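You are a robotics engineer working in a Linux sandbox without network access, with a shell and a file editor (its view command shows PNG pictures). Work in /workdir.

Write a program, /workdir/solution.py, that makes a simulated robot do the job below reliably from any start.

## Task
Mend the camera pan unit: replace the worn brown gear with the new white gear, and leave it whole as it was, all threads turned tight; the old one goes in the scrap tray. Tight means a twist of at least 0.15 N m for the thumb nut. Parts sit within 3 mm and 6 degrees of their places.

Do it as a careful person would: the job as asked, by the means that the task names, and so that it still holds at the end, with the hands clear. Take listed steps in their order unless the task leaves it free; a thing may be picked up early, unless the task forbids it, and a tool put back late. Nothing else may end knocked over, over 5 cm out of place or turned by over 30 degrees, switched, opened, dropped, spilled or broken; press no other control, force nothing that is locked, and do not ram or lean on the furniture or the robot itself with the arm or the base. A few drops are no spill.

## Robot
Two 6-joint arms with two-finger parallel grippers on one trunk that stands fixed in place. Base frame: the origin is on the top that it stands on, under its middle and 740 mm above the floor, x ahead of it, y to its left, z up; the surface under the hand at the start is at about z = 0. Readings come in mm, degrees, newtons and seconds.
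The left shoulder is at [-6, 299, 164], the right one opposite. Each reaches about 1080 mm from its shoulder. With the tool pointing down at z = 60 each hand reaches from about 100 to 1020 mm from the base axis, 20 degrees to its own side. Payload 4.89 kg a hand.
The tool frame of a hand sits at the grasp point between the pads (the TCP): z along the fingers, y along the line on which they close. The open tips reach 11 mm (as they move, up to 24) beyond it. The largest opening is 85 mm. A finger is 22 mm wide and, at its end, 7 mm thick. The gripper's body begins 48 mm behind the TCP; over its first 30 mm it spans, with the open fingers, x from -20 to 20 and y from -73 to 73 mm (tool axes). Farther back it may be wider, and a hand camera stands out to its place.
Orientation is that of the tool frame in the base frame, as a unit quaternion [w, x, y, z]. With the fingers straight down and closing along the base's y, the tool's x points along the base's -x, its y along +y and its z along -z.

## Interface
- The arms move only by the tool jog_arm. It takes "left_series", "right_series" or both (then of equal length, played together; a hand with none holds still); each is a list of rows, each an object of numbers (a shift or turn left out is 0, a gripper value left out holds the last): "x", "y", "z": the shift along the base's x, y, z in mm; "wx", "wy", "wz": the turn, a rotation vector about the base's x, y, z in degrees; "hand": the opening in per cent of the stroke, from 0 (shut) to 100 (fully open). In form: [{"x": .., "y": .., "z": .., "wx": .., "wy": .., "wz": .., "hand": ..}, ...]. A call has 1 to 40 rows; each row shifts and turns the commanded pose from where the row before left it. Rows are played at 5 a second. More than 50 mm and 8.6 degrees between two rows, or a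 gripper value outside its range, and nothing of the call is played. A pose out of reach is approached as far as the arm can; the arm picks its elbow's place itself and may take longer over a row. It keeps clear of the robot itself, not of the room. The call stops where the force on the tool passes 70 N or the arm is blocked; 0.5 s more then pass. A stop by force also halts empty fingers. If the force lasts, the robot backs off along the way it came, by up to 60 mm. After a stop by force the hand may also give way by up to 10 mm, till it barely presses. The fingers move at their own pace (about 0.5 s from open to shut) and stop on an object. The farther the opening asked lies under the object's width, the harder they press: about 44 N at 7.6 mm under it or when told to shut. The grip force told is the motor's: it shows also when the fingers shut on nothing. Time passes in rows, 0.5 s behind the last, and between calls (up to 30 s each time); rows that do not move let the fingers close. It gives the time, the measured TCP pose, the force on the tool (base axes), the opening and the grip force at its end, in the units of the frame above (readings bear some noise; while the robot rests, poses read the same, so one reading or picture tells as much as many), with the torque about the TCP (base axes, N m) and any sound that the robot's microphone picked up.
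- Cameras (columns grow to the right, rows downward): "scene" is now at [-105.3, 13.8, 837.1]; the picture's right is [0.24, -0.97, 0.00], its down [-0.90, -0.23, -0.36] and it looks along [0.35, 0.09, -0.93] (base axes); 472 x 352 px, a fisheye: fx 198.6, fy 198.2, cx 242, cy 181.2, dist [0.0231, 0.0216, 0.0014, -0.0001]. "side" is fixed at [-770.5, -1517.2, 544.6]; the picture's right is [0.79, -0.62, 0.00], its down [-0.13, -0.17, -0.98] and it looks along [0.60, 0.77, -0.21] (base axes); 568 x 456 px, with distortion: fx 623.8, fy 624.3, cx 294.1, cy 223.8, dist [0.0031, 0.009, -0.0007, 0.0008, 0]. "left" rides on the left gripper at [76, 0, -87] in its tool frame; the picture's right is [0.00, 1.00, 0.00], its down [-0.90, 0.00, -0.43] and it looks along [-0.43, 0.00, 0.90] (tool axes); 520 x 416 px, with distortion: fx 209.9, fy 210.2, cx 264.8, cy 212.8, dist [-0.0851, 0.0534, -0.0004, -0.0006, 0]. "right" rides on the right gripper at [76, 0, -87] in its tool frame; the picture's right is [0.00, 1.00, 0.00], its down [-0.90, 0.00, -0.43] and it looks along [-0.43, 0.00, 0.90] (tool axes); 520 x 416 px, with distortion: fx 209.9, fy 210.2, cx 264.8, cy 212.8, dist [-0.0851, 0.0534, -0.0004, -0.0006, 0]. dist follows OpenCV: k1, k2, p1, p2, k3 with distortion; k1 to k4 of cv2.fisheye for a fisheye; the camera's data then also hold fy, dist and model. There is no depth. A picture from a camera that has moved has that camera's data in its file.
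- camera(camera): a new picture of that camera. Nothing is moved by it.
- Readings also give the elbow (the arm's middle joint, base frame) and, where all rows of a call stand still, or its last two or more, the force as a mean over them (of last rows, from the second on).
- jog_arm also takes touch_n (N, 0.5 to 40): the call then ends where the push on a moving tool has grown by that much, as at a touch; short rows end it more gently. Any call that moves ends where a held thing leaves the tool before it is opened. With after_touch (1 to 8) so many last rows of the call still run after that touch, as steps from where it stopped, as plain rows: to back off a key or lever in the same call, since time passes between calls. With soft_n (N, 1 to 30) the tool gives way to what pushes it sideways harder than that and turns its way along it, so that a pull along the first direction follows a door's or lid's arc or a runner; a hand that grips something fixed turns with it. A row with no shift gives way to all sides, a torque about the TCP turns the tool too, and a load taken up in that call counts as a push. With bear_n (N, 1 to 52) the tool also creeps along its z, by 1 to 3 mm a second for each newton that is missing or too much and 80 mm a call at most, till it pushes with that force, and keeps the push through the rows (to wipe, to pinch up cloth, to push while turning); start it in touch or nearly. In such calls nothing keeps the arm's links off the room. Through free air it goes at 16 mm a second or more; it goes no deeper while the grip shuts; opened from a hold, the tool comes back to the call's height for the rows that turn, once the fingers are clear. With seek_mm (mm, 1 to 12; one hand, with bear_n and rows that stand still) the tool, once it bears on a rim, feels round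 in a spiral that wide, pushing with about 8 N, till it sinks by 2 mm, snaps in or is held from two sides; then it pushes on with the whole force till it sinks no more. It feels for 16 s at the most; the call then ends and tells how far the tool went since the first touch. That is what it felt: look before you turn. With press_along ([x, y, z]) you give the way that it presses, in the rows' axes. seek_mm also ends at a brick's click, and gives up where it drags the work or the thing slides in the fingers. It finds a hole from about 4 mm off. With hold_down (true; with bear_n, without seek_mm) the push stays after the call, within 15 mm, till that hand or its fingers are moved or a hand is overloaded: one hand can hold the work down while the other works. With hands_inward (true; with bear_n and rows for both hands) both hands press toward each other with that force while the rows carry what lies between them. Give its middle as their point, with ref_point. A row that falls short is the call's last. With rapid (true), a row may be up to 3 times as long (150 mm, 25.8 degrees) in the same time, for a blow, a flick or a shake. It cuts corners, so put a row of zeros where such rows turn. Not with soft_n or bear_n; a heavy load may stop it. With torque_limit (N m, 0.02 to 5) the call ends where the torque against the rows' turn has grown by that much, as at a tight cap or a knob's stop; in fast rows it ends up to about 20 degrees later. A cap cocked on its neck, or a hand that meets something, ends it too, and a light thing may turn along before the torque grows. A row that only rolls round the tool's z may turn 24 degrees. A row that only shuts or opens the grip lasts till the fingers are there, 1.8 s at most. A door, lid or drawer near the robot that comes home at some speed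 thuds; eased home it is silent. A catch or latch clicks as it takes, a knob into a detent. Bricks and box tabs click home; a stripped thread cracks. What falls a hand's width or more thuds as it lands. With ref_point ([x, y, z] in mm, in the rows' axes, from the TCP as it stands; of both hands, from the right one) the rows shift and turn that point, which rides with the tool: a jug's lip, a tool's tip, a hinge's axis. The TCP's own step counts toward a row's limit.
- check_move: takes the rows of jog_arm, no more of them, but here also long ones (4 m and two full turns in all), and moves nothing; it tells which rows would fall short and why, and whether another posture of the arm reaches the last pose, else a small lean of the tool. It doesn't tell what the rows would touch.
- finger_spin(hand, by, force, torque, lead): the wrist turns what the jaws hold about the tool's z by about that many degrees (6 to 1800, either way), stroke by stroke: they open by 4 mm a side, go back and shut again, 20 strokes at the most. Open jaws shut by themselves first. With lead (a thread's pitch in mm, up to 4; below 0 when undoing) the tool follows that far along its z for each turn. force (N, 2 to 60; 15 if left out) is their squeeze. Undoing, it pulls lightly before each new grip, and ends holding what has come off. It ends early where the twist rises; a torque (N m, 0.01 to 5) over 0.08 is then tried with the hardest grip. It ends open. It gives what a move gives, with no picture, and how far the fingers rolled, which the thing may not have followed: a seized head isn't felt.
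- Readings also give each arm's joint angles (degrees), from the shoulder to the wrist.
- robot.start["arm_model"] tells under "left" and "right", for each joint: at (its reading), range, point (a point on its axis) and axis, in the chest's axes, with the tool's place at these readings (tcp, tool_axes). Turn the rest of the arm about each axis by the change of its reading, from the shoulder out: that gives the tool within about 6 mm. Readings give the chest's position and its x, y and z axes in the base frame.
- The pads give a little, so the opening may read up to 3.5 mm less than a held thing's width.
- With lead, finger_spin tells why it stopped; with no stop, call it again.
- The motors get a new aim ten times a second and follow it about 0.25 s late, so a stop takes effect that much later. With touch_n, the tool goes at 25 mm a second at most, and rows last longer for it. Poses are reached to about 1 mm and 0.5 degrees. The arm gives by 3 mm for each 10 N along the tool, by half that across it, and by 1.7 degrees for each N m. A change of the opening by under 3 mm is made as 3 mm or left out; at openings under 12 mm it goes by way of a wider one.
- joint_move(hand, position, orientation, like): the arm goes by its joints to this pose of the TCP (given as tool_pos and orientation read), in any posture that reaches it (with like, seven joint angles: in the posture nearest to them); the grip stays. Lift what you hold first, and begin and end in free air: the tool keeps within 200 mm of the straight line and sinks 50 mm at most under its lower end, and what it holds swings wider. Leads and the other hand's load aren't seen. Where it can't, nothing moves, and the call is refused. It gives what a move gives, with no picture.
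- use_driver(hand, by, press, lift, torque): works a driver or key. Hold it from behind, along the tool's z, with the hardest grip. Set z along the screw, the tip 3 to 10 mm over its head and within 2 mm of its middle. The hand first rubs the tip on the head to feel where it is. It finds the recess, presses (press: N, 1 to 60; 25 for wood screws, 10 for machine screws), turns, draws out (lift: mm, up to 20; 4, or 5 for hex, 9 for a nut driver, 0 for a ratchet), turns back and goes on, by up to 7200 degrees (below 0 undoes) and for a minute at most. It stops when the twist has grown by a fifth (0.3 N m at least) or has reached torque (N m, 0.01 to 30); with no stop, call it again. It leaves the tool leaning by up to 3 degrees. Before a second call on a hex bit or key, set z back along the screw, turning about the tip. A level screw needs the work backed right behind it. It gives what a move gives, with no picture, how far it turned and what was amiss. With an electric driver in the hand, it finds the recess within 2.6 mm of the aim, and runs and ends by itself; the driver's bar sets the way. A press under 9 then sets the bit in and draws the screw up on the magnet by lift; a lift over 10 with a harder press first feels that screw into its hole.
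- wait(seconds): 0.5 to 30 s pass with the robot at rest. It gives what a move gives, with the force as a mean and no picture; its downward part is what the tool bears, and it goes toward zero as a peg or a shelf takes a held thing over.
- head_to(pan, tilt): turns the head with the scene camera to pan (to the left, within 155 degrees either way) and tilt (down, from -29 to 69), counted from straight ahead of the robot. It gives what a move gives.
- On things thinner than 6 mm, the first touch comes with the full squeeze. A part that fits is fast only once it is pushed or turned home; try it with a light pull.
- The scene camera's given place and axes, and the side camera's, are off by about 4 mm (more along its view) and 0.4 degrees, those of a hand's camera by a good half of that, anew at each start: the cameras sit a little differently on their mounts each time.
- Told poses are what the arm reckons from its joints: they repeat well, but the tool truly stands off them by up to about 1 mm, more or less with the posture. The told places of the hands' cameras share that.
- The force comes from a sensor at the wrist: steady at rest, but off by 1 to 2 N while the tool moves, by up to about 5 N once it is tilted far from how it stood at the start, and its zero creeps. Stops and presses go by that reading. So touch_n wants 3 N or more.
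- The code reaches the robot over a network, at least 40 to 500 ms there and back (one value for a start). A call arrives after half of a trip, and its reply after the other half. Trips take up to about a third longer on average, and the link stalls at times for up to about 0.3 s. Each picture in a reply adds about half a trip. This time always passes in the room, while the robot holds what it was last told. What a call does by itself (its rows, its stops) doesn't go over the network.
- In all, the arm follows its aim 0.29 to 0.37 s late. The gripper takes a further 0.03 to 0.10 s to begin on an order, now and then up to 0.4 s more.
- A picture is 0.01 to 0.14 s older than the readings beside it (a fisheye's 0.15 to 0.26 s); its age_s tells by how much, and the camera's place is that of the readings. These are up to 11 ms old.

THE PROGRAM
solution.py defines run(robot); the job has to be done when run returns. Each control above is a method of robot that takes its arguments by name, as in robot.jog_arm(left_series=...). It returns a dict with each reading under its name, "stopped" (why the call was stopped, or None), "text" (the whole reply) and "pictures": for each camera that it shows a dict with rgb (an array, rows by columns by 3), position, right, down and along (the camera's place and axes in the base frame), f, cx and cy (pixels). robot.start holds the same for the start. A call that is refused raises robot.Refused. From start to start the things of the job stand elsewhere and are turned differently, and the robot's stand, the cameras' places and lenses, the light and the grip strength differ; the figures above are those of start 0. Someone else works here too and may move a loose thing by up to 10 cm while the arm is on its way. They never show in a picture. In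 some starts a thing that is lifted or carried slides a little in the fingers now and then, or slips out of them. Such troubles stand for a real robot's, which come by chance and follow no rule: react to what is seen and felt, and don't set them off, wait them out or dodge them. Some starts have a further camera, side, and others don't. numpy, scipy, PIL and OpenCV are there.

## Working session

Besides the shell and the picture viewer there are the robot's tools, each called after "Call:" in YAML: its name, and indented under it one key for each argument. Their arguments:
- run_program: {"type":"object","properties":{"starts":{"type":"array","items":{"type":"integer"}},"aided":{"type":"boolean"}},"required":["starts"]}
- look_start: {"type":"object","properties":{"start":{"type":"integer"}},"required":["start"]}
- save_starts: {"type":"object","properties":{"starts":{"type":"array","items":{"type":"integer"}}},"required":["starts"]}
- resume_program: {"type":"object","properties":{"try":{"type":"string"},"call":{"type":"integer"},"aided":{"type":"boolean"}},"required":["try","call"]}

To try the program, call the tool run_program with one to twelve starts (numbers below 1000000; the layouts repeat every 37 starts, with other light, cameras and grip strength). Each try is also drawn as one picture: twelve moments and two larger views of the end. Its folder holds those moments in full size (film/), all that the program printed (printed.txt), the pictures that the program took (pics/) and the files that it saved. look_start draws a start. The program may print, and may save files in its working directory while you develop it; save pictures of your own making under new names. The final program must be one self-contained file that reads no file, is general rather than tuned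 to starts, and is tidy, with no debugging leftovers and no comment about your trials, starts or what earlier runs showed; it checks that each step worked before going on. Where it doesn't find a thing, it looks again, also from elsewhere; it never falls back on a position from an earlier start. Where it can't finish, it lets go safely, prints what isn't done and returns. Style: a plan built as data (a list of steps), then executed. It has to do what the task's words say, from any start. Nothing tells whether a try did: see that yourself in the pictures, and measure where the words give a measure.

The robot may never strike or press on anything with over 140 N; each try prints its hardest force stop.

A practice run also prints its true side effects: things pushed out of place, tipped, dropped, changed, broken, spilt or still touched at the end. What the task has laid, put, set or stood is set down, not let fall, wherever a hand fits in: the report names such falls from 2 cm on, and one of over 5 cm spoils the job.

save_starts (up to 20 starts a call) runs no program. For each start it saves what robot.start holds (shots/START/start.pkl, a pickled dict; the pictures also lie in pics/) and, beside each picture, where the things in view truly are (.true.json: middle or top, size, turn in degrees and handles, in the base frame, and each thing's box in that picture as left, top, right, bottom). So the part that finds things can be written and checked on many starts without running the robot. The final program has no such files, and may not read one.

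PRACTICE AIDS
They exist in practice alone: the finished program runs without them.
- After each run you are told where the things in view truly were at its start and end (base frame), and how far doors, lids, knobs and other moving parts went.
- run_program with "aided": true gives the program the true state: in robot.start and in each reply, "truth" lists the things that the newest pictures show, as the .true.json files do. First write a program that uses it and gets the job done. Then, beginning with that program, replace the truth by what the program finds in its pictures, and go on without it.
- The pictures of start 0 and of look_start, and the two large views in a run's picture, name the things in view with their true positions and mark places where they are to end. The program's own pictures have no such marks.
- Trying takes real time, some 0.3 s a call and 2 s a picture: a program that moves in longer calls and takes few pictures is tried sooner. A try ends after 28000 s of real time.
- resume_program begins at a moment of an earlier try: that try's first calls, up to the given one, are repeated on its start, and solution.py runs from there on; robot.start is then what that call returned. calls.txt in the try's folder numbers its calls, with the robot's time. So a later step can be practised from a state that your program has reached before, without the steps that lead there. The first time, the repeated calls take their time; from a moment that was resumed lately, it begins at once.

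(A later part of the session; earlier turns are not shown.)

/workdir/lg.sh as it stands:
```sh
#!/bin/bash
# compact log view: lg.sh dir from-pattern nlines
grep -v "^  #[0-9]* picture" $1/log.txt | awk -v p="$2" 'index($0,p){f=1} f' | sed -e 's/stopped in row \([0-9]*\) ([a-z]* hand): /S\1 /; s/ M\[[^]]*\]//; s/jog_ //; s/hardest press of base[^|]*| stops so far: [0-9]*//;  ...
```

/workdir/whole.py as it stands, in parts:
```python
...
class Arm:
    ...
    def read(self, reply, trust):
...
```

```bash
cd /workdir && ./lg.sh runs/038_start233 "== take_off bearing" 50 165 | grep -v "match\|outline\|share\|pan unit" | head -34; grep -h "slipped" runs/0{2[5-9],30,36,37,38}_*/printed.txt | sed 's/ at the [a-z]* end//g; s/: the.*//' | sort | uniq -c; for f in $(grep -l "left the tool" runs/0{2[0-9],30,36,38}_*/log.txt); do python3 - $f <<'E'
import sys,re
L=open(sys.argv[1]).read().split('\n'); g=None
for i,l in enumerate(L):
    if '> straddle' in l: g=i; nm=l[14:30]
    if 'left the tool' in l:
        t=lambda s:int(re.search(r" (\d+)s ",s)[1])
        k=[j for j in range(g,i) if re.search(r" \d+s (jog|fing)",L[j])]
        k=[j for j in k if 'fing' not in L[j]][0]
        print(sys.argv[1][5:-8],nm,'after %d s'%(t(l)-t(L[k])),re.search(r"\[[^]]*\]",l)[0],'calls',len([j for j in range(k+1,i+1) if ' jog' in L[j]]))
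E
done
```

```text
== take_off bearing plate
== take bearing plate
  #88 491s r [170.7, 95.7, 175.5] yaw 161.2 F[-0.4, -0.3, 0.4] w34.5  
  #91 496s r [241.7, 70.7, 185.9] yaw 71.4 F[-0.1, -0.3, 0.7] w55.2  
  #92 501s r [242.1, 71.1, 89.0] yaw 71.4 F[0.2, 0.1, 1.0] w55.2 {'touch_n': 5.0} 
   > straddle bearing plate (180.0, 10.0, 0.0, True, 0.0)
  #93 503s r [242.0, 71.1, 89.1] yaw 71.4 F[0.0, -0.1, 0.6] w40.0  
  #94 506s r [241.5, 70.6, 125.5] yaw 71.5 F[0.3, -0.3, -0.8] w40.0  
  #95 508s r [241.6, 70.9, 185.7] yaw 71.4 F[0.2, 0.1, 0.3] w0.7  S2 the held thing left the tool
  !! take bearing plate Trouble('the bearing plate slipped out of the fingers')
  !! take_off bearing plate Trouble('the bearing plate slipped out of the fingers')
== recover 
  #96 509s r [241.6, 70.9, 185.7] yaw 71.4 F[0.3, -0.1, 0.2] w14.7  
== take_off bearing plate
== take bearing plate
  #98 513s r [169.5, 95.9, 175.2] yaw 161.4 F[0.6, -0.3, 0.7] w14.7  
  #101 518s r [241.6, 71.1, 185.2] yaw 71.0 F[-0.1, -0.2, 0.7] w54.7  
  #102 523s r [241.3, 71.6, 88.5] yaw 71.0 F[0.4, -0.3, 0.9] w54.7 {'touch_n': 5.0} 
   > straddle bearing plate (180.0, 10.0, 0.0, True, 0.0)
  #103 525s r [241.4, 71.5, 88.7] yaw 71.0 F[0.1, -0.6, 0.5] w39.6  
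  #104 528s r [241.1, 71.1, 125.5] yaw 71.0 F[-0.1, -0.5, -1.1] w39.6  
  #105 530s r [241.2, 71.1, 185.4] yaw 71.0 F[0.0, -0.1, -0.8] w39.6  
== park 
  #107 532s r [139.6, 199.8, 185.6] yaw 86.7 F[0.0, -0.4, -0.8] w39.6  
  #108 534s r [99.4, 199.9, 185.8] yaw 60.3 F[0.6, -0.3, -1.3] w39.6  
  #109 536s r [100.0, 200.0, 57.1] yaw 60.3 F[0.2, 0.0, -0.4] w39.6  
  #110 539s r [100.0, 200.2, 29.0] yaw 60.4 F[0.4, -0.1, 0.7] w39.6 {'touch_n': 3.5} S12 TOUCH
  #111 540s r [100.0, 200.1, 28.9] yaw 60.4 F[0.0, -0.4, 0.3] w55.2  
  #112 542s r [99.8, 199.9, 185.4] yaw 60.4 F[0.2, -0.1, -0.1] w55.2  
== take_off spacer
== take spacer
  #114 546s r [313.4, 47.4, 175.4] yaw -19.2 F[-0.3, -0.1, 0.2] w55.2  
  #117 551s r [251.1, 96.8, 186.0] yaw 71.1 F[0.6, -0.5, 0.3] w28.1  
  #118 556s r [251.1, 97.1, 93.5] yaw 71.0 F[0.1, -0.2, 0.8] w28.1 {'touch_n': 5.0} 
      2 put on the bearing plate
      4 put on the thumb nut
      4 take off the bearing plate
      1 take off the spacer
      1 take off the thumb nut
026_start40 bearing plate 0. after 2 s [192.7, -147.7, 127.2] calls 1
026_start40 bearing plate 0. after 5 s [192.7, -147.4, 176.8] calls 3
026_start57 bearing plate 0. after 2 s [180.4, 2.3, 130.5] calls 1
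029_start35 thumb nut at the after 4 s [288.3, -72.2, 184.2] calls 2
036_start200 bearing plate (1 after 2 s [191.1, 32.9, 115.8] calls 1
036_start206 spacer (180.0, 2 after 8 s [148.0, -42.7, 184.6] calls 3
038_start226 thumb nut at the after 7 s [347.6, -133.3, 109.8] calls 5
038_start233 bearing plate (1 after 5 s [241.6, 70.9, 185.7] calls 2
038_start233 thumb nut at the after 2 s [72.9, 153.5, 162.5] calls 1
038_start233 thumb nut at the after 2 s [80.0, 142.8, 185.6] calls 1
038_start233 thumb nut at the after 7 s [319.8, -379.5, 185.0] calls 2Traceback (most recent call last):
  File "<stdin>", line 7, in <module>
TypeError: 'NoneType' object cannot be interpreted as an integer
Traceback (most recent call last):
  File "<stdin>", line 7, in <module>
TypeError: 'NoneType' object cannot be interpreted as an integer
Traceback (most recent call last):
  File "<stdin>", line 7, in <module>
TypeError: 'NoneType' object cannot be interpreted as an integer
```

```bash
cd /workdir && ls && cat mk.sh && wc -l src/*.py && diff -r old/src_037 src | head -150
```

```text
data.py
dr.sh
err.py
geo0.py
held.py
layouts.txt
lg.sh
lib0.py
mc.pkl
mc.py
mk.sh
mock.py
mont.py
mounts.pkl
old
ov.py
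pics
runs
shots
sl.py
solution.py
src
start0
sub.py
summ.py
t1.py
t10.py
t11.py
t12.py
t13.py
t14.py
t2.py
t20.py
t21.py
t22.py
t23.py
t3.py
t30.py
t31.py
t4.py
t40.py
t41.py
t42.py
t43.py
t44.py
t45.py
t46.py
t5.py
t6.py
t7.py
t8.py
t9.py
tab.py
tab2.py
v
vw.py
whole.py
#!/bin/bash
cd /workdir
P="src/a_head.py src/b_arm.py src/c_view.py src/d_find.py src/e_hand.py src/f_job.py"
if [ "$1" = final ]; then cat $P > solution.py; else cat $P src/dev.py src/z_dev.py $1 > solution.py; fi
cat $P > whole.py
python3 -c "import ast;ast.parse(open('solution.py').read())" && wc -l solution.py
   57 src/a_head.py
  138 src/b_arm.py
  201 src/c_view.py
  373 src/d_find.py
   55 src/dev.py
  348 src/e_hand.py
  361 src/f_job.py
   26 src/x_base.py
   43 src/x_drop.py
   38 src/x_end.py
   53 src/x_lift.py
   79 src/x_plate.py
    9 src/x_probe.py
   19 src/x_reach.py
   26 src/x_spin.py
   55 src/x_survey.py
   47 src/x_tumble.py
   81 src/z_dev.py
 2009 total
diff -r old/src_037/d_find.py src/d_find.py
236c236,237
<     Its lower walls take on the colour of the ground, so that it seems to float a little.
---
>     Its lower walls take on the colour of the ground, so that it seems to float a little, and so does
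>     the top face of a nut where it mirrors the ground.
248c249
<         rims = posed(*p[:-1]).place(part.rims)
---
>         rims, axis = posed(*p[:-1]).place(part.rims), stance(p[1], p[0])[:, 2]
251a253
>             corners = np.int32(16 * cells[..., ::-1])
253c255
<             for rim in np.int32(16 * cells[..., ::-1]):
---
>             for rim in corners:
254a257,259
>             sight = unit(rims[0, 0] - view.position)
>             if part in NUTS and sight @ axis < 0 and sight[2] - 2 * (sight @ axis) * axis[2] < -0.1:
>                 cv2.fillConvexPoly(shadow, cv2.convexHull(np.split(corners[0], 2)[1]), 0, shift=4)
diff -r old/src_037/e_hand.py src/e_hand.py
150c150
<         """Take a picture with the camera over a thing: across it if it is long, and not from the side `shun`."""
---
>         """Take a picture with a clear view of a thing: across it if it is long, and not from the side `shun`."""
156a157,160
>         if isinstance(thing, Part):
>             eyes = points + at_height(-76 * along(yaws), 87.0)
>             sight = np.linspace(at_height(pose.xy, pose.z + thing.height), eyes, 24, axis=1)
>             costs += 600 * (self.bench.room(np.insert(sight, 2, 4.0, axis=-1), [thing]) < 0)
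diff -r old/src_037/f_job.py src/f_job.py
232c232
<         touched = hand.feel_down(height - 14, step=3.0)
---
>         touched = hand.feel_down(height - 14)
Only in src: x_probe.py
```

```bash
cd /workdir && ./mk.sh final && cat src/a_head.py src/b_arm.py src/c_view.py
```

```text
1478 solution.py
"""Mend the camera pan unit: swap the worn brown gear for the new white one.

Lengths are in mm and angles in degrees, in the robot's base frame. The unit's own frame has
u along its row of axles (from the motor towards the output shaft) and v to the left of that.
"""
import collections
import contextlib
import functools
import itertools
from dataclasses import dataclass, replace

import cv2
import numpy as np
from scipy import ndimage
from scipy.optimize import differential_evolution, least_squares
from scipy.spatial.transform import Rotation


class Trouble(Exception):
    """A step did not work out."""


class OutOfReach(Trouble):
    """This arm has no free pose for what was asked of it."""


def wrap(angle):
    return (angle + 180.0) % 360.0 - 180.0


def along(angle):
    return np.stack([np.cos(np.radians(angle)), np.sin(np.radians(angle))], -1)


def turned(points, angle):
    """Plane points turned about the origin."""
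    points = np.asarray(points, float)
    return points[..., :1] * along(angle) + points[..., 1:2] * along(angle + 90.0)


def stance(yaw, lean):
    """The axes of a thing that is turned to `yaw` and leans that way."""
    return Rotation.from_euler("yz", [lean, yaw], degrees=True).as_matrix()


def unit(vectors):
    return vectors / np.maximum(np.linalg.norm(vectors, axis=-1, keepdims=True), 1e-9)


def at_height(xy, z):
    xy = np.asarray(xy, float)[..., :2]
    return np.concatenate([xy, np.broadcast_to(z, xy.shape[:-1])[..., None]], -1)


def places(spots, yaws):
    """Every spot (x, y, z) with every yaw, as rows."""
    return np.array([[*spot, yaw] for spot in spots for yaw in yaws], float)


# ------------------------------------------------------------------------------------------ arms

def tool_axes(yaw, lean):
    """Fingers down, closing across `yaw`. The wrist leans towards `yaw`; the camera is on the other side."""
    return stance(yaw, lean) @ np.diag([-1.0, 1.0, -1.0])


class Arm:
    """One arm. Its fingers point down unless a lean is given, so that a pose is a point and a yaw."""

    WRIST_OFFSET = 134.0
    TWIST_LIMIT = 168.0
    STROKE = 85.0

    def __init__(self, robot, side):
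        self.robot, self.side = robot, side
        self.sign = 1.0 if side == "left" else -1.0
        self.base = np.array(robot.start["arm_model"][side]["point"][0][:2])
        self.elbow_room = np.inf
        self.aim, self.aim_axes = np.zeros(3), np.eye(3)
        self.read(robot.start, trust=1.0)

    def read(self, reply, trust):
        w, x, y, z = reply[self.side + "_orientation"]
        self.pos = np.array(reply[self.side + "_tool_pos"], float)
        self.axes = Rotation.from_quat([x, y, z, w]).as_matrix()
        self.force = np.array(reply[self.side + "_wrist_force"], float)
        self.width = reply[self.side + "_grip_width"]
        self.stopped, self.text = reply["stopped"], reply["text"]
        self.rebase(trust)

    def rebase(self, trust):
        """Draw the reckoned commanded pose, from which all rows count, towards the measured one."""
        drift = Rotation.from_matrix(self.axes @ self.aim_axes.T).as_rotvec()
        self.aim = self.aim + trust * (self.pos - self.aim)
        self.aim_axes = Rotation.from_rotvec(trust * drift).as_matrix() @ self.aim_axes

    @property
    def yaw(self):
        return np.degrees(np.arctan2(-self.axes[1, 0], -self.axes[0, 0]))

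    @property
    def lean(self):
        return np.degrees(np.arcsin(self.aim_axes[2, 0]))

    def radius(self, point):
        return np.linalg.norm(np.asarray(point)[..., :2] - self.base, axis=-1)

    def spans(self, point, margin=0.0):
        """Whether the arm can work there. The nearer to its base, the farther the elbow stands out behind."""
        radius = self.radius(point)
        elbow = self.base[1] - 1.11 * (505.0 - radius) * along(self.heading(point))[..., 1]
        return ((radius > 245.0 + margin) & (radius < 885.0 - margin) & (np.asarray(point)[..., 0] > -40.0)
                & (self.sign * elbow < self.elbow_room - margin))

    def heading(self, point):
        """The way the arm points when the tool is at `point`."""
        dx, dy = np.moveaxis(np.asarray(point)[..., :2] - self.base, -1, 0)
        aside = np.arcsin(self.WRIST_OFFSET / np.maximum(np.hypot(dx, dy), self.WRIST_OFFSET))
        return np.degrees(np.arctan2(dy, dx) + self.sign * aside)

    def twist(self, point, yaw):
        return wrap(yaw - self.heading(point))

    def rows_to(self, point, yaw, lean, step):
        """Rows along a straight line, with the wrist turning the way round that it is free to."""
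        twists = self.twist(self.aim, self.yaw), self.twist(point, yaw)
        for count in itertools.count(1):
            path = np.linspace(self.aim, point, count + 1)
            yaws = np.unwrap(self.heading(path), period=360) + np.linspace(*twists, count + 1)
            leans = np.linspace(self.lean, lean, count + 1)
            if np.linalg.norm(path[1] - path[0]) <= step and np.hypot(np.diff(yaws), np.diff(leans)).max() <= 7.5:
                break
        axes = [self.aim_axes, *map(tool_axes, yaws[1:], leans[1:])]
        return [np.r_[path[i + 1] - path[i], Rotation.from_matrix(axes[i + 1] @ axes[i].T).as_rotvec(degrees=True)]
                for i in range(count)]

    def series(self, rows, opening=None):
        extra = {} if opening is None else {"hand": 100.0 * opening / self.STROKE}
        return {self.side + "_series": [dict(zip(("x", "y", "z", "wx", "wy", "wz"), map(float, row)), **extra)
                                        for row in rows]}

    def play(self, rows, opening=None, **options):
        """Play rows of six numbers; tells whether they ran to their end."""
        for first in range(0, len(rows), 40):
            batch = rows[first:first + 40]
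            reply = self.robot.jog_arm(**self.series(batch, opening), **options)
            for row in batch:
                self.aim = self.aim + row[:3]
                self.aim_axes = Rotation.from_rotvec(row[3:], degrees=True).as_matrix() @ self.aim_axes
            upset = reply["stopped"] or "bear_n" in options or "out of reach" in reply["text"]
            self.read(reply, trust=1.0 if upset else 0.2)
            if self.stopped:
                return False
        return True

    def move(self, point, yaw, opening=None, lean=0.0, step=45.0, within=2.0, **options):
        """Go to a pose and correct what is left of the way; tells whether the tool got there."""
        for _ in range(4):
            if not self.play(self.rows_to(np.asarray(point, float), yaw, lean, step), opening, **options):
                return False
            left = max(np.linalg.norm(self.pos - point), 1.5 * abs(wrap(self.yaw - yaw)))
            if left < within:
                break
            self.rebase(0.6)
        return left < 3.0

    def lift_to(self, z, **options):
        """Go straight up or down; tells whether nothing stopped it."""
        step = options.pop("step", 45.0)
        count = max(int(np.ceil(abs(z - self.aim[2]) / step)), 1)
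        return self.play([np.array([0, 0, (z - self.aim[2]) / count, 0, 0, 0])] * count, **options)

    def set_opening(self, opening):
        self.play([np.zeros(6)], opening)

    def press(self, force, rows=2, **options):
        self.play([np.zeros(6)] * rows, bear_n=force, **options)

    def spin(self, **options):
        self.read(self.robot.finger_spin(hand=self.side, **options), trust=1.0)

    def reaches(self, point, yaw, lean, height):
        """Whether the tool can come down to a pose from a height, by the robot's own reckoning."""
        above = at_height(point, max(point[2], height))
        turn = (wrap(self.heading(point) - self.heading(self.aim))
                + self.twist(point, yaw) - self.twist(self.aim, self.yaw))
        rows = [np.r_[above - self.aim, 0, 0, turn], np.r_[0, 0, 0, lean * along(yaw + 90), 0],
                np.r_[point - above, 0, 0, 0]]
        return "fall short" not in self.robot.check_move(**self.series(rows))["text"]

    def rest(self, twist=0.0):
        """Fold up over the arm's own base, out of the way of the other arm and of the head camera."""
        heading = -60.0 * self.sign
        point = at_height(self.base + turned([240.0, -self.sign * self.WRIST_OFFSET], heading), 680.0)
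        return self.move(point, heading + twist)


# -------------------------------------------------------------------------------------- pictures

@dataclass(frozen=True)
class Pose:
    """Where the middle of a thing's foot is, how it is turned, and how far it is tilted towards `yaw`."""
    x: float
    y: float
    yaw: float = 0.0
    z: float = 0.0
    tilt: float = 0.0

    @property
    def xy(self):
        return np.array([self.x, self.y])

    def place(self, points):
        return np.asarray(points, float) @ stance(self.yaw, self.tilt).T + [self.x, self.y, self.z]

    def local(self, points):
        return turned(np.asarray(points, float)[..., :2] - self.xy, -self.yaw)


# Colours as log(red / green) and log(blue / green), counted from the colour of the mat.
PALETTE = [("mat", 0.0, 0.0), ("mat", -0.3, -0.3), ("grey", 0.72, 0.25), ("blue", -0.4, 1.05), ("red", 2.1, -0.25),
           ("brown", 1.0, -0.25), ("brown", 1.3, -0.8), ("brown", 1.7, -1.15), ("brown", 1.1, -2.0)]


class View:
    """A picture with its camera: `axes` has the picture's right, down and line of sight as rows."""

    def __init__(self, picture):
        self.lens = picture
        brightness = max(picture["rgb"].mean(), 1.0)
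        self.usable = brightness > 12.0
        self.rgb = picture["rgb"].astype(np.float32) * np.float32(max(45.0 / brightness, 1.0))
        self.position = np.array(picture["position"], float)
        self.axes = np.array([picture["right"], picture["down"], picture["along"]], float)
        self.zoom = np.ones(3)
        self.hidden = False

    def colours(self):
        """An image for each named colour: one where the picture has it."""
        red, green, blue = np.moveaxis(np.log(cv2.GaussianBlur(self.rgb, (0, 0), 0.8) + 10), -1, 0)
        tone = np.stack([red - green, blue - green, green], -1)
        greenish = (tone[..., 0] < -0.25) & (np.abs(tone[..., 1] + 0.45) < 0.42) & (green > 3.4)
        if greenish.sum() < 500:
            raise Trouble("the mat is not in the picture")
        mat = np.median(tone[greenish], axis=0)
        hue, light = (tone[..., :2] - mat[:2]) * 0.72 / (0.05 - mat[0]), green - mat[2]
        nearest = np.argmin([np.linalg.norm(hue - shade, axis=-1) for _, *shade in PALETTE], axis=0)
        names = np.array([name for name, *_ in PALETTE])
        masks = {name: (names == name)[nearest] for name in names}
        masks["light"] = masks["grey"] & (light > -0.3)
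        masks["dark"] = (masks["grey"] | masks["brown"]) & (light < -0.3)
        return {name: np.where(self.hidden, np.nan, mask).astype(np.float32) for name, mask in masks.items()}

    def rays(self, points):
        return (points - self.position) @ self.axes.T * self.zoom

    def on_plane(self, rays, z):
        way = rays / self.zoom @ self.axes
        return self.position + way * ((z - self.position[2]) / way[..., 2])[..., None]

    def pixels(self, points):
        lens, k = self.lens, self.lens["dist"]
        ray = self.rays(points)
        x, y = np.moveaxis(ray[..., :2] / np.maximum(ray[..., 2:], 1e-3), -1, 0)
        r2 = np.minimum(x * x + y * y, 1e4)
        if lens["model"] == "fisheye":
            angle = np.arctan(np.sqrt(r2))
            gain = angle * np.polyval([*k[::-1], 1.0], angle ** 2) / np.maximum(np.sqrt(r2), 1e-9)
            x, y = x * gain, y * gain
        else:
            gain = 1 + r2 * (k[0] + r2 * (k[1] + r2 * k[4]))
            x, y = (x * gain + 2 * k[2] * x * y + k[3] * (r2 + 2 * x * x),
                    y * gain + 2 * k[3] * x * y + k[2] * (r2 + 2 * y * y))
        return np.stack([lens["f"] * x + lens["cx"], lens["fy"] * y + lens["cy"]], -1)

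    def sample(self, points, image=None):
        """What the picture (or an image laid over it) shows at these points; NaN outside it."""
        image = self.rgb if image is None else image
        pixels = np.clip(self.pixels(points), -9, 9999).astype(np.float32).reshape(len(points), -1, 2)
        values = cv2.remap(image, pixels, None, cv2.INTER_LINEAR, borderValue=(np.nan,) * 4)
        return values.reshape(points.shape[:-1] + image.shape[2:])


class HandView(View):
    """A hand camera's picture, placed from the tool's pose and the camera's mount, with the fingers left out.

    A mount is seven numbers: how the camera is shifted and turned from where it is meant to sit
    on the tool, and by how many per cent its focal length differs.
    """

    SEAT = np.array([76.0, 0.0, -87.0])
    SEAT_AXES = Rotation.from_euler("y", -25.5, degrees=True).apply([[0, 1, 0], [-1, 0, 0], [0, 0, 1]])
    MOUNT_SPREAD = np.array([1.8, 1.8, 2.4, 0.25, 0.25, 0.25, 0.5])

    def __init__(self, picture, tool_pos, mount):
        super().__init__(picture)
        self.tool_pos, self.told_axes = tool_pos, self.axes
        self.remount(mount)
        rows, columns = np.indices(self.rgb.shape[:2])
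        self.hidden = rows - picture["cy"] > 10 + 0.9 * np.maximum(np.abs(columns - picture["cx"]) - 115, 0)

    def remount(self, mount):
        self.position = self.tool_pos + self.told_axes.T @ self.SEAT_AXES @ (self.SEAT + mount[:3])
        self.axes = Rotation.from_rotvec(mount[3:6], degrees=True).as_matrix() @ self.told_axes
        self.zoom = np.array([1 + mount[6] / 100, 1 + mount[6] / 100, 1.0])


# An outline is an array of short edge pieces in a thing's own frame: x, y, z, outward nx, ny.

def rectangle(length, width, z, corner=3.0, centre=(0.0, 0.0), pitch=4.0):
    pieces = []
    for side, (half, depth) in enumerate([(width / 2, length / 2), (length / 2, width / 2)] * 2):
        span = half - corner - pitch / 2
        for t in np.linspace(-span, span, max(2, round(2 * span / pitch) + 1)):
            pieces.append([*(turned([depth, t], 90 * side) + centre), z, *along(90 * side)])
    return np.array(pieces)


def circle(diameter, z, centre=(0.0, 0.0), count=24):
    outward = along(np.arange(count) * 360.0 / count)
    return np.c_[outward * diameter / 2 + centre, np.full(count, z), outward]


def find_edges(view, thing, pose, reach, step=0.2):
    """Where a thing's hue gives way to that of the ground: the pieces that have such an edge, and its rays.

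    Only hue counts, so that neither the sheen on a dark thing nor the shadow beside a bright one is
    an edge. Where the camera sees a wall, its foot is taken.
    """
    outline = thing.outline.copy()
    outline[((pose.local(view.position) - outline[:, :2]) * outline[:, 3:]).sum(1) > 0, 2] = 0.0
    points, outward = pose.place(outline[:, :3]), at_height(turned(outline[:, 3:], pose.yaw), 0.0)
    pixel = (view.position[2] - points[:, 2].mean()) / view.lens["f"]
    margin = int(3.5 * pixel / step)
    offsets = step * np.arange(-int(reach / step) - margin, int(reach / step) + margin + 1)
    if not thing.dark:
        offsets = -offsets
    sideways = np.cross([0.0, 0.0, 1.0], outward)
    grid = (points[:, None, None] + offsets[:, None, None] * outward[:, None, None]
            + np.linspace(-2.5, 2.5, 7)[:, None] * sideways[:, None, None])
    profile = np.nan_to_num(view.sample(grid).mean(2))
    dim, bright = (unit(np.median(unit(half), axis=(0, 1))) for half in np.array_split(profile, 2, axis=1))
    level = profile @ unit(bright - dim * (dim @ bright))
    slope = ndimage.gaussian_filter1d(level, 1.4 * pixel / step, axis=1, order=1)
    rows, peak = np.arange(len(level)), margin + slope[:, margin:-margin].argmax(1)
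    before, top, after = (slope[rows, peak + i] for i in (-1, 0, 1))
    low, high = level[rows, peak - margin], level[rows, peak + margin]
    found = profile.any(2).all(1) & (top > np.maximum(before, after)) & (high > 2 + 1.5 * np.maximum(low, 0))
    fraction = 0.5 * (before - after) / np.minimum(before - 2 * top + after, -1e-9)
    shift = offsets[peak] + (offsets[1] - offsets[0]) * fraction
    return outline[found], view.rays(points + shift[:, None] * outward)[found]


def misfit(view, pieces, rays, pose):
    """How far outside its piece of the outline each found edge lies."""
    seen = pose.local(view.on_plane(rays, pieces[:, 2] + pose.z))
    return ((seen - pieces[:, :2]) * pieces[:, 3:]).sum(1)


def fit_outline(view, thing, pose, reach=4.0):
    """Refine a pose on a picture's edges; also gives the share of the outline that was confirmed."""
    guess = np.array([pose.x, pose.y, pose.yaw, 0.0])
    for reach in (reach, 2.5, 2.0):
        pieces, rays = find_edges(view, thing, Pose(*guess[:3], pose.z), reach)
        start = guess.copy()

        def errors(p):
            held = (p - [*start[:3], 0.0]) * [0.02, 0.02, 0.02 if thing.period else 100.0, 0.5]
            return np.r_[misfit(view, pieces, rays, Pose(*p[:3], pose.z)) - p[3], held]

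        solution = least_squares(errors, guess, loss="cauchy", f_scale=reach / 6)
        guess = solution.x
    return Pose(*guess[:3], pose.z), (np.abs(solution.fun[:-4]) < 0.7).sum() / len(thing.outline)


def fit_mount(views, thing, pose):
    """The camera mount that makes pictures from several sides agree on a thing's outline, and its pose."""
    poses = [fit_outline(view, thing, pose, 6.0)[0] for view in views]
    guess = np.r_[np.zeros(7), pose.x, pose.y, pose.yaw, 0.0]
    for reach in (2.5, 2.0):
        edges = [find_edges(view, thing, seen, reach) for view, seen in zip(views, poses)]

        def errors(p):
            for view in views:
                view.remount(p[:7])
            misfits = [misfit(view, *found, Pose(*p[7:10])) - p[10] for view, found in zip(views, edges)]
            return np.concatenate([0.5 * p[:7] / HandView.MOUNT_SPREAD, [0.3 * p[10]], *misfits])

        for loss in ("soft_l1", "cauchy"):
            guess = least_squares(errors, guess, loss=loss, f_scale=0.3).x
        typical_error = np.median(np.abs(errors(guess)))
        poses = [Pose(*guess[7:10])] * len(views)
    if typical_error > 0.5:
        raise Trouble("the pictures of the unit do not agree with each other")
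    return guess[:7], poses[0]
```

```bash
cd /workdir && cat src/d_find.py
```

```text
# ------------------------------------------------------------------------- the things of the job

@dataclass(frozen=True)
class Box:
    """A rectangle in a thing's own frame, or the band of width `band` around it."""
    length: float
    width: float
    u: float = 0.0
    v: float = 0.0
    band: float = 0.0

    @property
    def reach(self):
        return np.hypot(abs(self.u) + self.length / 2, abs(self.v) + self.width / 2) + self.band

    @property
    def discs(self):
        """A row of (u, v, radius) that covers it."""
        ends = (self.length - self.width / 2) / 2
        return [(self.u + u, self.v, 0.6 * self.width) for u in np.linspace(-ends, ends, 2 + int(ends / 13))]

    def distance(self, points):
        beyond = np.abs(points - [self.u, self.v]) - [self.length / 2, self.width / 2]
        return np.linalg.norm(np.maximum(beyond, 0), axis=-1)

    def covers(self, points):
        distance = self.distance(points)
        return (distance > 0) & (distance <= self.band) if self.band else distance == 0


@dataclass(frozen=True)
class Disc:
    """A disc in a thing's own frame, or the band of width `band` around it."""
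    diameter: float
    u: float = 0.0
    v: float = 0.0
    band: float = 0.0

    @property
    def reach(self):
        return np.hypot(self.u, self.v) + self.diameter / 2 + self.band

    @property
    def discs(self):
        return [(self.u, self.v, self.diameter / 2)]

    def distance(self, points):
        return np.maximum(np.linalg.norm(points - [self.u, self.v], axis=-1) - self.diameter / 2, 0)

    covers = Box.covers


@dataclass(frozen=True, eq=False)
class Thing:
    """The room that a thing takes up and how it looks, in its own frame."""
    name: str
    blocks: list            # (area, top)
    pattern: list           # (colours, height, area, weight): how it is told from other things
    period: float           # the turn after which it looks the same again; 0 if it is round
    outline: object         # its sharp edges, by which it is measured

    @property
    def height(self):
        return max(top for _, top in self.blocks)

    @property
    def footprint(self):
        return self.blocks[0][0]

    @property
    def colours(self):
        return self.pattern[0][0]

    @property
    def hue(self):
        return self.colours.split()[0].replace("light", "grey")

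    @property
    def dark(self):
        return self is UNIT


@dataclass(frozen=True, eq=False)
class Part(Thing):
    """A part of the unit, which sits on a pin: an axle, a stud or the output shaft."""
    u: float                # where its pin stands along the unit
    pin: float              # height of the pin's tip
    rest: float             # height of its foot when it lies loosely on the pin
    seat: float             # height of its foot when it is home
    grip: float             # height of the TCP above its foot
    width: float            # what the fingers read when they hold it
    opening: float          # the opening with which they come and go
    turns: tuple            # yaws of the hand against the unit at which there is room for the fingers
    fit: str = "loose"      # or "thread" or "snap"
    cylinders: tuple = ()   # for a round part: (diameter, bottom, top), the widest first

    def rims(self):
        """Points on the two rims of each of its cylinders."""
        return np.array([np.vstack([circle(size, z)[:, :3] for z in ends]) for size, *ends in self.cylinders])


GROUND = "mat blue red"     # the colours of the mat and of the trays


def tray(name, colour):
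    rims = [Box(140, 4, v=v) for v in (-58, 58)] + [Box(4, 120, u=u) for u in (-68, 68)]
    pattern = [(colour, 12, Box(140, 120), 1.0), (colour, 12, Box(146, 126, band=16), -0.7),
               ("mat", 0, Box(156, 136, band=20), 0.3)]
    return Thing(name, [(rim, 18) for rim in rims], pattern, 180, None)


def round_part(name, colours, *cylinders, **placing):
    diameter, _, face = cylinders[0]
    around = Disc(diameter + 5, band=6)
    pattern = [(colours, face, Disc(diameter - 3), 1.0), (colours, face, around, -1.0), (GROUND, face, around, 0.5)]
    blocks = [(Disc(size), top) for size, _, top in cylinders]
    return Part(name, blocks, pattern, 0, circle(diameter + 1, face), cylinders=cylinders, **placing)


def gear(name, colours, diameter, u, seat, height=22, grip=31.5, width=12):
    return round_part(name, colours, (diameter, 0, 5), (width, 0, height), u=u, pin=83, rest=seat, seat=seat,
                      grip=grip, width=width, opening=30, turns=ACROSS)


def nut(name, u):
    return round_part(name, "grey", (22, 7, 18), (14, 0, 7), u=u, pin=96, rest=89.5, seat=83,
                      grip=27.6, width=21.8, opening=34, turns=tuple(range(0, 360, 30)), fit="thread")


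def housing_outline():
    """The housing's top edges, less those that the plate or the study camera's lens may hide."""
    pieces = rectangle(188, 78, 44, corner=1, pitch=3)
    u, v = pieces[:, :2].T
    return pieces[(np.abs(v) > 27) & ~((u > 20) & (u < 75) & (v < 0))]


ACROSS = (0, 20, -20, 40, -40, 180, 160, -160, 140, -140)
LEAFLET_LEAN = 0.49
TRAY_FLOOR = 4.0
HOUSING_TOP = 44.0
MAT_LENGTH = 1230.0

UNIT = Thing("pan unit", [(Box(190, 80), 44), *[(Disc(14, u), 96) for u in (-78, 78)],
                          *[(Disc(6, u), 83) for u in (-27, 2, 33)]],
             [("mat", 44, Box(190, 80), -1.0), ("mat", 30, Box(200, 90, band=15), 1.0),
              ("dark", 44, Box(186, 10, v=33), 0.5), ("dark", 44, Box(186, 10, v=-33), 0.5)],
             360, housing_outline())
WHOLE_UNIT = UNIT.pattern + [("light", 84, Box(180, 36), 1.0), ("light", 144, Box(40, 30, u=33), 0.3)]
SPARES_TRAY, SCRAP_TRAY = tray("spares tray", "blue"), tray("scrap tray", "red")
LEAFLET = Thing("leaflet", [(Box(440, 220 - LEAFLET_LEAN * z, v=98 + LEAFLET_LEAN * z / 2), z + 15)
                            for z in range(0, 256, 15)],
                [("mat", 0, Box(420, 90, v=50), -1.0), ("mat", 0, Box(420, 30, v=-20), 1.0),
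                 ("light", 0, Box(420, 24, v=16), 0.5), ("light", 180, Box(420, 24, v=180 * LEAFLET_LEAN), 0.5),
                 ("mat", 0, Box(24, 60, u=228, v=30), 0.3), ("mat", 0, Box(24, 60, u=-228, v=30), 0.3)],
                360, None)
ROBOT = Thing("robot", [(Box(150, 60, u=-5), 100), (Disc(116), 55), (Disc(44, u=-20), 900),
                        (Disc(160, u=60, v=420), 190), (Disc(160, u=60, v=-420), 190)], [], 360, None)

WORN_GEAR = gear("worn brown gear", "brown", 40, u=-27, seat=46)
NEW_GEAR = gear("new white gear", "light", 40, u=-27, seat=46)
BLUE_GEAR = gear("blue gear", "blue", 44, u=2, seat=54)
BRASS_GEAR = gear("brass output gear", "brown", 48, u=33, seat=62, height=50, grip=45, width=14)
SPACER = round_part("spacer", "brown red", (13, 0, 9), u=-27, pin=83, rest=68, seat=68, grip=25.5, width=13,
                    opening=28, turns=ACROSS)
NUTS = MOTOR_NUT, OUTPUT_NUT = nut("thumb nut at the motor end", -78), nut("thumb nut at the output end", 78)
NUT_BORE = [("dark", 18, Disc(5), 1.0), ("dark", 18, Disc(9, band=5), -1.0)]
PLATE = Part("bearing plate", [(Box(184, 40), 6)],
             [("light", 6, Box(180, 36), 1.0), ("light", 6, Box(188, 44, band=8), -0.7),
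              (GROUND, 6, Box(188, 44, band=8), 0.5),
              ("light", 6, Disc(9, u=33), -0.2), ("light", 6, Disc(9, u=-33, v=8), 0.2)],
             360, rectangle(184, 40, 6, corner=2, pitch=3),
             u=0, pin=112, rest=78, seat=78, grip=10, width=40, opening=55, turns=(0, 180))
STUDY_CAMERA = Part("study camera", [(Box(46, 46, v=-6), 43)],
                    [("light", 43, Box(42, 30), 1.0), ("light", 43, Box(48, 36, band=6), -0.7),
                     ("dark", 32, Box(16, 8, v=-23), 0.4)],
                    360, rectangle(43, 31, 42, corner=5, pitch=3),
                    u=33, pin=112, rest=111, seat=101, grip=38, width=44, opening=64, turns=(90, -90), fit="snap")


# -------------------------------------------------------------------------------- finding things

class Chart:
    """A square grid on the bench, on which pictures are laid out as seen from above."""

    def __init__(self, centre, half, pitch):
        self.pitch = pitch
        steps = pitch * np.arange(-np.ceil(half / pitch), np.ceil(half / pitch) + 1)
        self.points = np.stack(np.meshgrid(steps + centre[0], steps + centre[1], indexing="ij"), -1)

    def layer(self, views, colours, z):
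        """How much of these colours the views show at height z; for the mat, whether any view does."""
        seen = np.array([v.sample(at_height(self.points, z), sum(v.colours[c] for c in colours.split()))
                         for v in views])
        if colours == "mat":
            return np.nan_to_num(seen).max(0)
        return np.nansum(seen, 0) / np.maximum(np.isfinite(seen).sum(0), 1)

    def value(self, layer, points):
        cells = (np.asarray(points)[..., :2] - self.points[0, 0]) / self.pitch
        return ndimage.map_coordinates(layer, np.moveaxis(cells, -1, 0), order=1)

    def within(self, radius, pose, tried):
        """The points within a radius of a pose, less those close to poses that have been tried."""
        distances = np.array([np.linalg.norm(self.points - place.xy, axis=-1) for place in (pose, *tried)])
        return (distances[0] < radius) & (distances[1:] > 20).all(0)

    def match(self, views, pattern, yaws, floor=0.0, allowed=1.0):
        """The pose at which a pattern fits best, and its score, which is one for a perfect fit."""
        layers = [self.layer(views, colours, floor + z).astype(np.float32) for colours, z, _, _ in pattern]
        stencil = Chart((0, 0), max(area.reach for _, _, area, _ in pattern), self.pitch).points
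        best = None, -np.inf
        for yaw in yaws:
            score = 0.0
            for layer, (_, _, area, weight) in zip(layers, pattern):
                kernel = area.covers(turned(stencil, -yaw)).astype(np.float32)
                score += weight * cv2.filter2D(layer, -1, kernel / kernel.sum(), borderType=cv2.BORDER_CONSTANT)
            score = cv2.GaussianBlur(score, (0, 0), 0.7) * allowed / sum(max(weight, 0) for *_, weight in pattern)
            if score.max() > best[1]:
                best = Pose(*self.points[np.unravel_index(score.argmax(), score.shape)], yaw, floor), score.max()
        return best


def colour_share(view, colours, area, z, pose):
    """How much of an area, at height z of a thing at this pose, shows these colours."""
    points = Chart((0, 0), area.reach, 1.0).points
    points = pose.place(at_height(points[area.covers(points)], z))
    return np.nan_to_num(view.sample(points, sum(view.colours[c] for c in colours.split()))).mean()


def fit_body(views, part, near, allowed):
    """The pose, upright or tumbled, in which a round part explains the patches of its colour; None if in none.

    Its lower walls take on the colour of the ground, so that it seems to float a little, and so does
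    the top face of a nut where it mirrors the ground.
    """
    size, level = part.footprint.diameter, near.z + part.height / 2
    chart = Chart(near.xy, 30 + size, size / 36)
    patches = [chart.layer([view], part.colours, level) * allowed(chart.points) > 0.5 for view in views]

    def posed(tilt, yaw, x, y, bottom):
        points = Pose(0, 0, yaw, 0, tilt).place(part.rims).reshape(-1, 3)
        return Pose(*([x, y] - points.mean(0)[:2]), yaw, bottom - points[:, 2].min(), tilt)

    def shadows(p):
        """The part as each view would show it, with its colour bled outwards by the last parameter."""
        rims, axis = posed(*p[:-1]).place(part.rims), stance(p[1], p[0])[:, 2]
        rims += p[-1] * unit(rims - rims.mean(1, keepdims=True))
        for view in views:
            cells = (view.on_plane(view.rays(rims), level)[..., :2] - chart.points[0, 0]) / chart.pitch
            corners = np.int32(16 * cells[..., ::-1])
            shadow = np.zeros(chart.points.shape[:2], np.uint8)
            for rim in corners:
                cv2.fillConvexPoly(shadow, cv2.convexHull(rim), 1, shift=4)
            sight = unit(rims[0, 0] - view.position)
            if part in NUTS and sight @ axis < 0 and sight[2] - 2 * (sight @ axis) * axis[2] < -0.1:
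                cv2.fillConvexPoly(shadow, cv2.convexHull(np.split(corners[0], 2)[1]), 0, shift=4)
            yield shadow > 0

    def misses(p):
        """Less for a better fit. The two level poses get a bonus, as they have fewer ways to adapt."""
        count = sum(np.count_nonzero(shadow) - 2 * np.count_nonzero(shadow & patch)
                    for shadow, patch in zip(shadows(p), patches))
        return count * {0: 1.055, 180: 1.08}.get(p[0], 1.0)

    ways = [((0, 0), (0, 0)), ((180, 180), (0, 0)), *[((40, 150), (yaw, yaw + 70)) for yaw in range(0, 360, 60)]]
    bottoms = near.z + 2, near.z + (45 if near.z > 30 else 7)
    box = [*(near.xy[:, None] + [-0.4 * size, 0.4 * size]), bottoms, (-1, 2)]
    fits = [differential_evolution(misses, [*way, *box], popsize=8, maxiter=40, polish=False, seed=0) for way in ways]
    best = min(fits, key=lambda fit: fit.fun).x
    inside, around = np.mean([(patch[shadow].mean(), patch[ndimage.binary_dilation(shadow, None, 10) ^ shadow].mean())
                              for shadow, patch in zip(shadows(best), patches)], 0)
    tilt, yaw, x, y, bottom, _ = best
    if part is SPACER and tilt > 90:
        tilt, yaw = 180 - tilt, yaw + 180
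    bottom = max(bottom - 3, near.z) if near.z > 30 else near.z
    return posed(tilt, yaw, x, y, bottom) if inside > 0.6 and around < 0.3 else None


class Bench:
    """What is known of where things are."""

    def __init__(self):
        self.poses = {ROBOT: Pose(0.0, 0.0)}
        self.seated = {STUDY_CAMERA, MOTOR_NUT, OUTPUT_NUT, PLATE, SPACER, BRASS_GEAR, BLUE_GEAR, WORN_GEAR}
        self.strays, self.fallen_on_pin = set(), set()
        self.chart = Chart((120, 0), 640, 5)
        self.bare, self.ground, self.middle = None, None, 0.0

    def survey(self, views):
        """Find the large things and the mat: its middle, how bare each spot is, and where a stray part can lie."""
        strip = Chart((250, 0), 800, 5)
        share = strip.layer(views, "mat", 0.0)[np.abs(strip.points[:, 0, 0] - 250) < 60].mean(0)
        beyond = np.abs(strip.points[0, :, 1]) - MAT_LENGTH / 2
        self.middle = strip.points[0, np.convolve(share, -np.sign(beyond) * (np.abs(beyond) < 50), "same").argmax(), 1]
        mat = ndimage.median_filter(self.chart.layer(views, "mat", 0.0), 3) > 0.5
        self.bare = ndimage.distance_transform_edt(mat) * self.chart.pitch
        amid_mat = np.minimum(ndimage.uniform_filter(mat.astype(float), 45) / 0.5, 1.0)
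        for thing, pattern, step, allowed in [(UNIT, WHOLE_UNIT, 6, amid_mat), (LEAFLET, LEAFLET.pattern, 4, 1.0),
                                              (SPARES_TRAY, SPARES_TRAY.pattern, 10, 1.0),
                                              (SCRAP_TRAY, SCRAP_TRAY.pattern, 10, 1.0)]:
            self.poses[thing], score = self.chart.match(views, pattern, np.arange(0, thing.period, step), 0.0, allowed)
            if score < 0.5:
                raise Trouble(f"the {thing.name} is not to be seen")
        self.poses[NEW_GEAR] = replace(self.poses[SPARES_TRAY], z=TRAY_FLOOR)
        near = [area.distance(self.poses[thing].local(self.chart.points)) < 60
                for thing in (UNIT, SPARES_TRAY, SCRAP_TRAY) for area, _ in thing.blocks]
        self.ground = 1.0 * ((mat | np.any(near, 0)) & (self.chart.points[..., 0] > 40))

    def seat(self, part):
        housing = self.poses[UNIT]
        return Pose(*(housing.xy + part.u * along(housing.yaw)), housing.yaw, part.seat)

    def place_of(self, thing):
        return self.seat(thing) if thing in self.seated else self.poses[thing]

    def lose(self, part, pose):
        """Note where a part left the fingers; near its pin it may well have landed on that."""
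        self.poses[part] = pose
        self.seated.discard(part)
        self.strays.add(part)
        if np.linalg.norm(pose.xy - self.seat(part).xy) < 80:
            self.fallen_on_pin.add(part)

    def room(self, discs, ignore=()):
        """The gap that upright discs (x, y, radius, bottom) leave to everything: the least in each row."""
        gap = np.full(discs.shape[:-2], np.inf)
        for thing in (self.poses.keys() | self.seated) - set(ignore):
            pose = self.place_of(thing)
            points = pose.local(discs)
            for area, top in thing.blocks:
                gaps = np.maximum(area.distance(points) - discs[..., 2], discs[..., 3] - pose.z - top)
                gap = np.minimum(gap, gaps.min(-1))
        return gap

    def gap(self, points, radius=0.0, bottom=0.0, ignore=()):
        """The gap that one upright disc leaves at each of these points."""
        points = points[..., None, :2]
        return self.room(np.concatenate([points, np.full_like(points, [radius, bottom])], -1), ignore)

    def vacant(self, points, thing, z=0.0):
        """Where a part could lie at about this height without being taken for something else."""
        free = np.ones(points.shape[:-1], bool)
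        for other in (self.poses.keys() | self.seated) - {thing, SPARES_TRAY, SCRAP_TRAY}:
            pose = self.place_of(other)
            if isinstance(thing, Part) and (other.hue == thing.hue if isinstance(other, Part) else z < 30):
                for area, top in other.blocks:
                    free &= (area.distance(pose.local(points)) > 0) | (pose.z + top < z)
        return free

    def recognise(self, view, thing, pose, radius, tried=()):
        """Where a picture shows a thing standing, within a radius of a pose; None if nowhere."""
        reach = max(area.reach for _, _, area, _ in thing.pattern)
        turns = [0] if radius < 30 else np.arange(-90, 91, 4) if thing is UNIT else np.arange(0, thing.period, 5)
        chart = Chart(pose.xy, radius + reach, 1.0 if reach < 40 else 2.5)
        allowed = chart.within(radius, pose, tried) & self.vacant(chart.points, thing)
        seen, score = chart.match([view], thing.pattern, pose.yaw + np.array(turns), pose.z, allowed)
        return seen if score > (0.7 if radius < 30 else 0.6) else None

    def glimpse(self, view, part, pose, radius, tried=()):
        """Where a picture shows a patch that may be a round part, however it lies: on the ground or on the housing."""
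        size = part.footprint.diameter
        chart = Chart(pose.xy, radius + size, size / 12)
        pattern = [(part.colours, 8, Disc(0.8 * size), 1.0), (part.colours, 8, Disc(1.5 * size + 4, band=6), -1.0)]
        floors = {0.0: self.chart.value(self.ground, chart.points) > 0}
        if part not in NUTS:
            floors[HOUSING_TOP] = UNIT.footprint.distance(self.poses[UNIT].local(chart.points)) < 5
        seen, score = max((chart.match([view], pattern, [0.0], z, floor & chart.within(radius, pose, tried)
                                       & self.vacant(chart.points, part, z)) for z, floor in floors.items()),
                          key=lambda match: match[1])
        return seen if score > 0.4 else None
```

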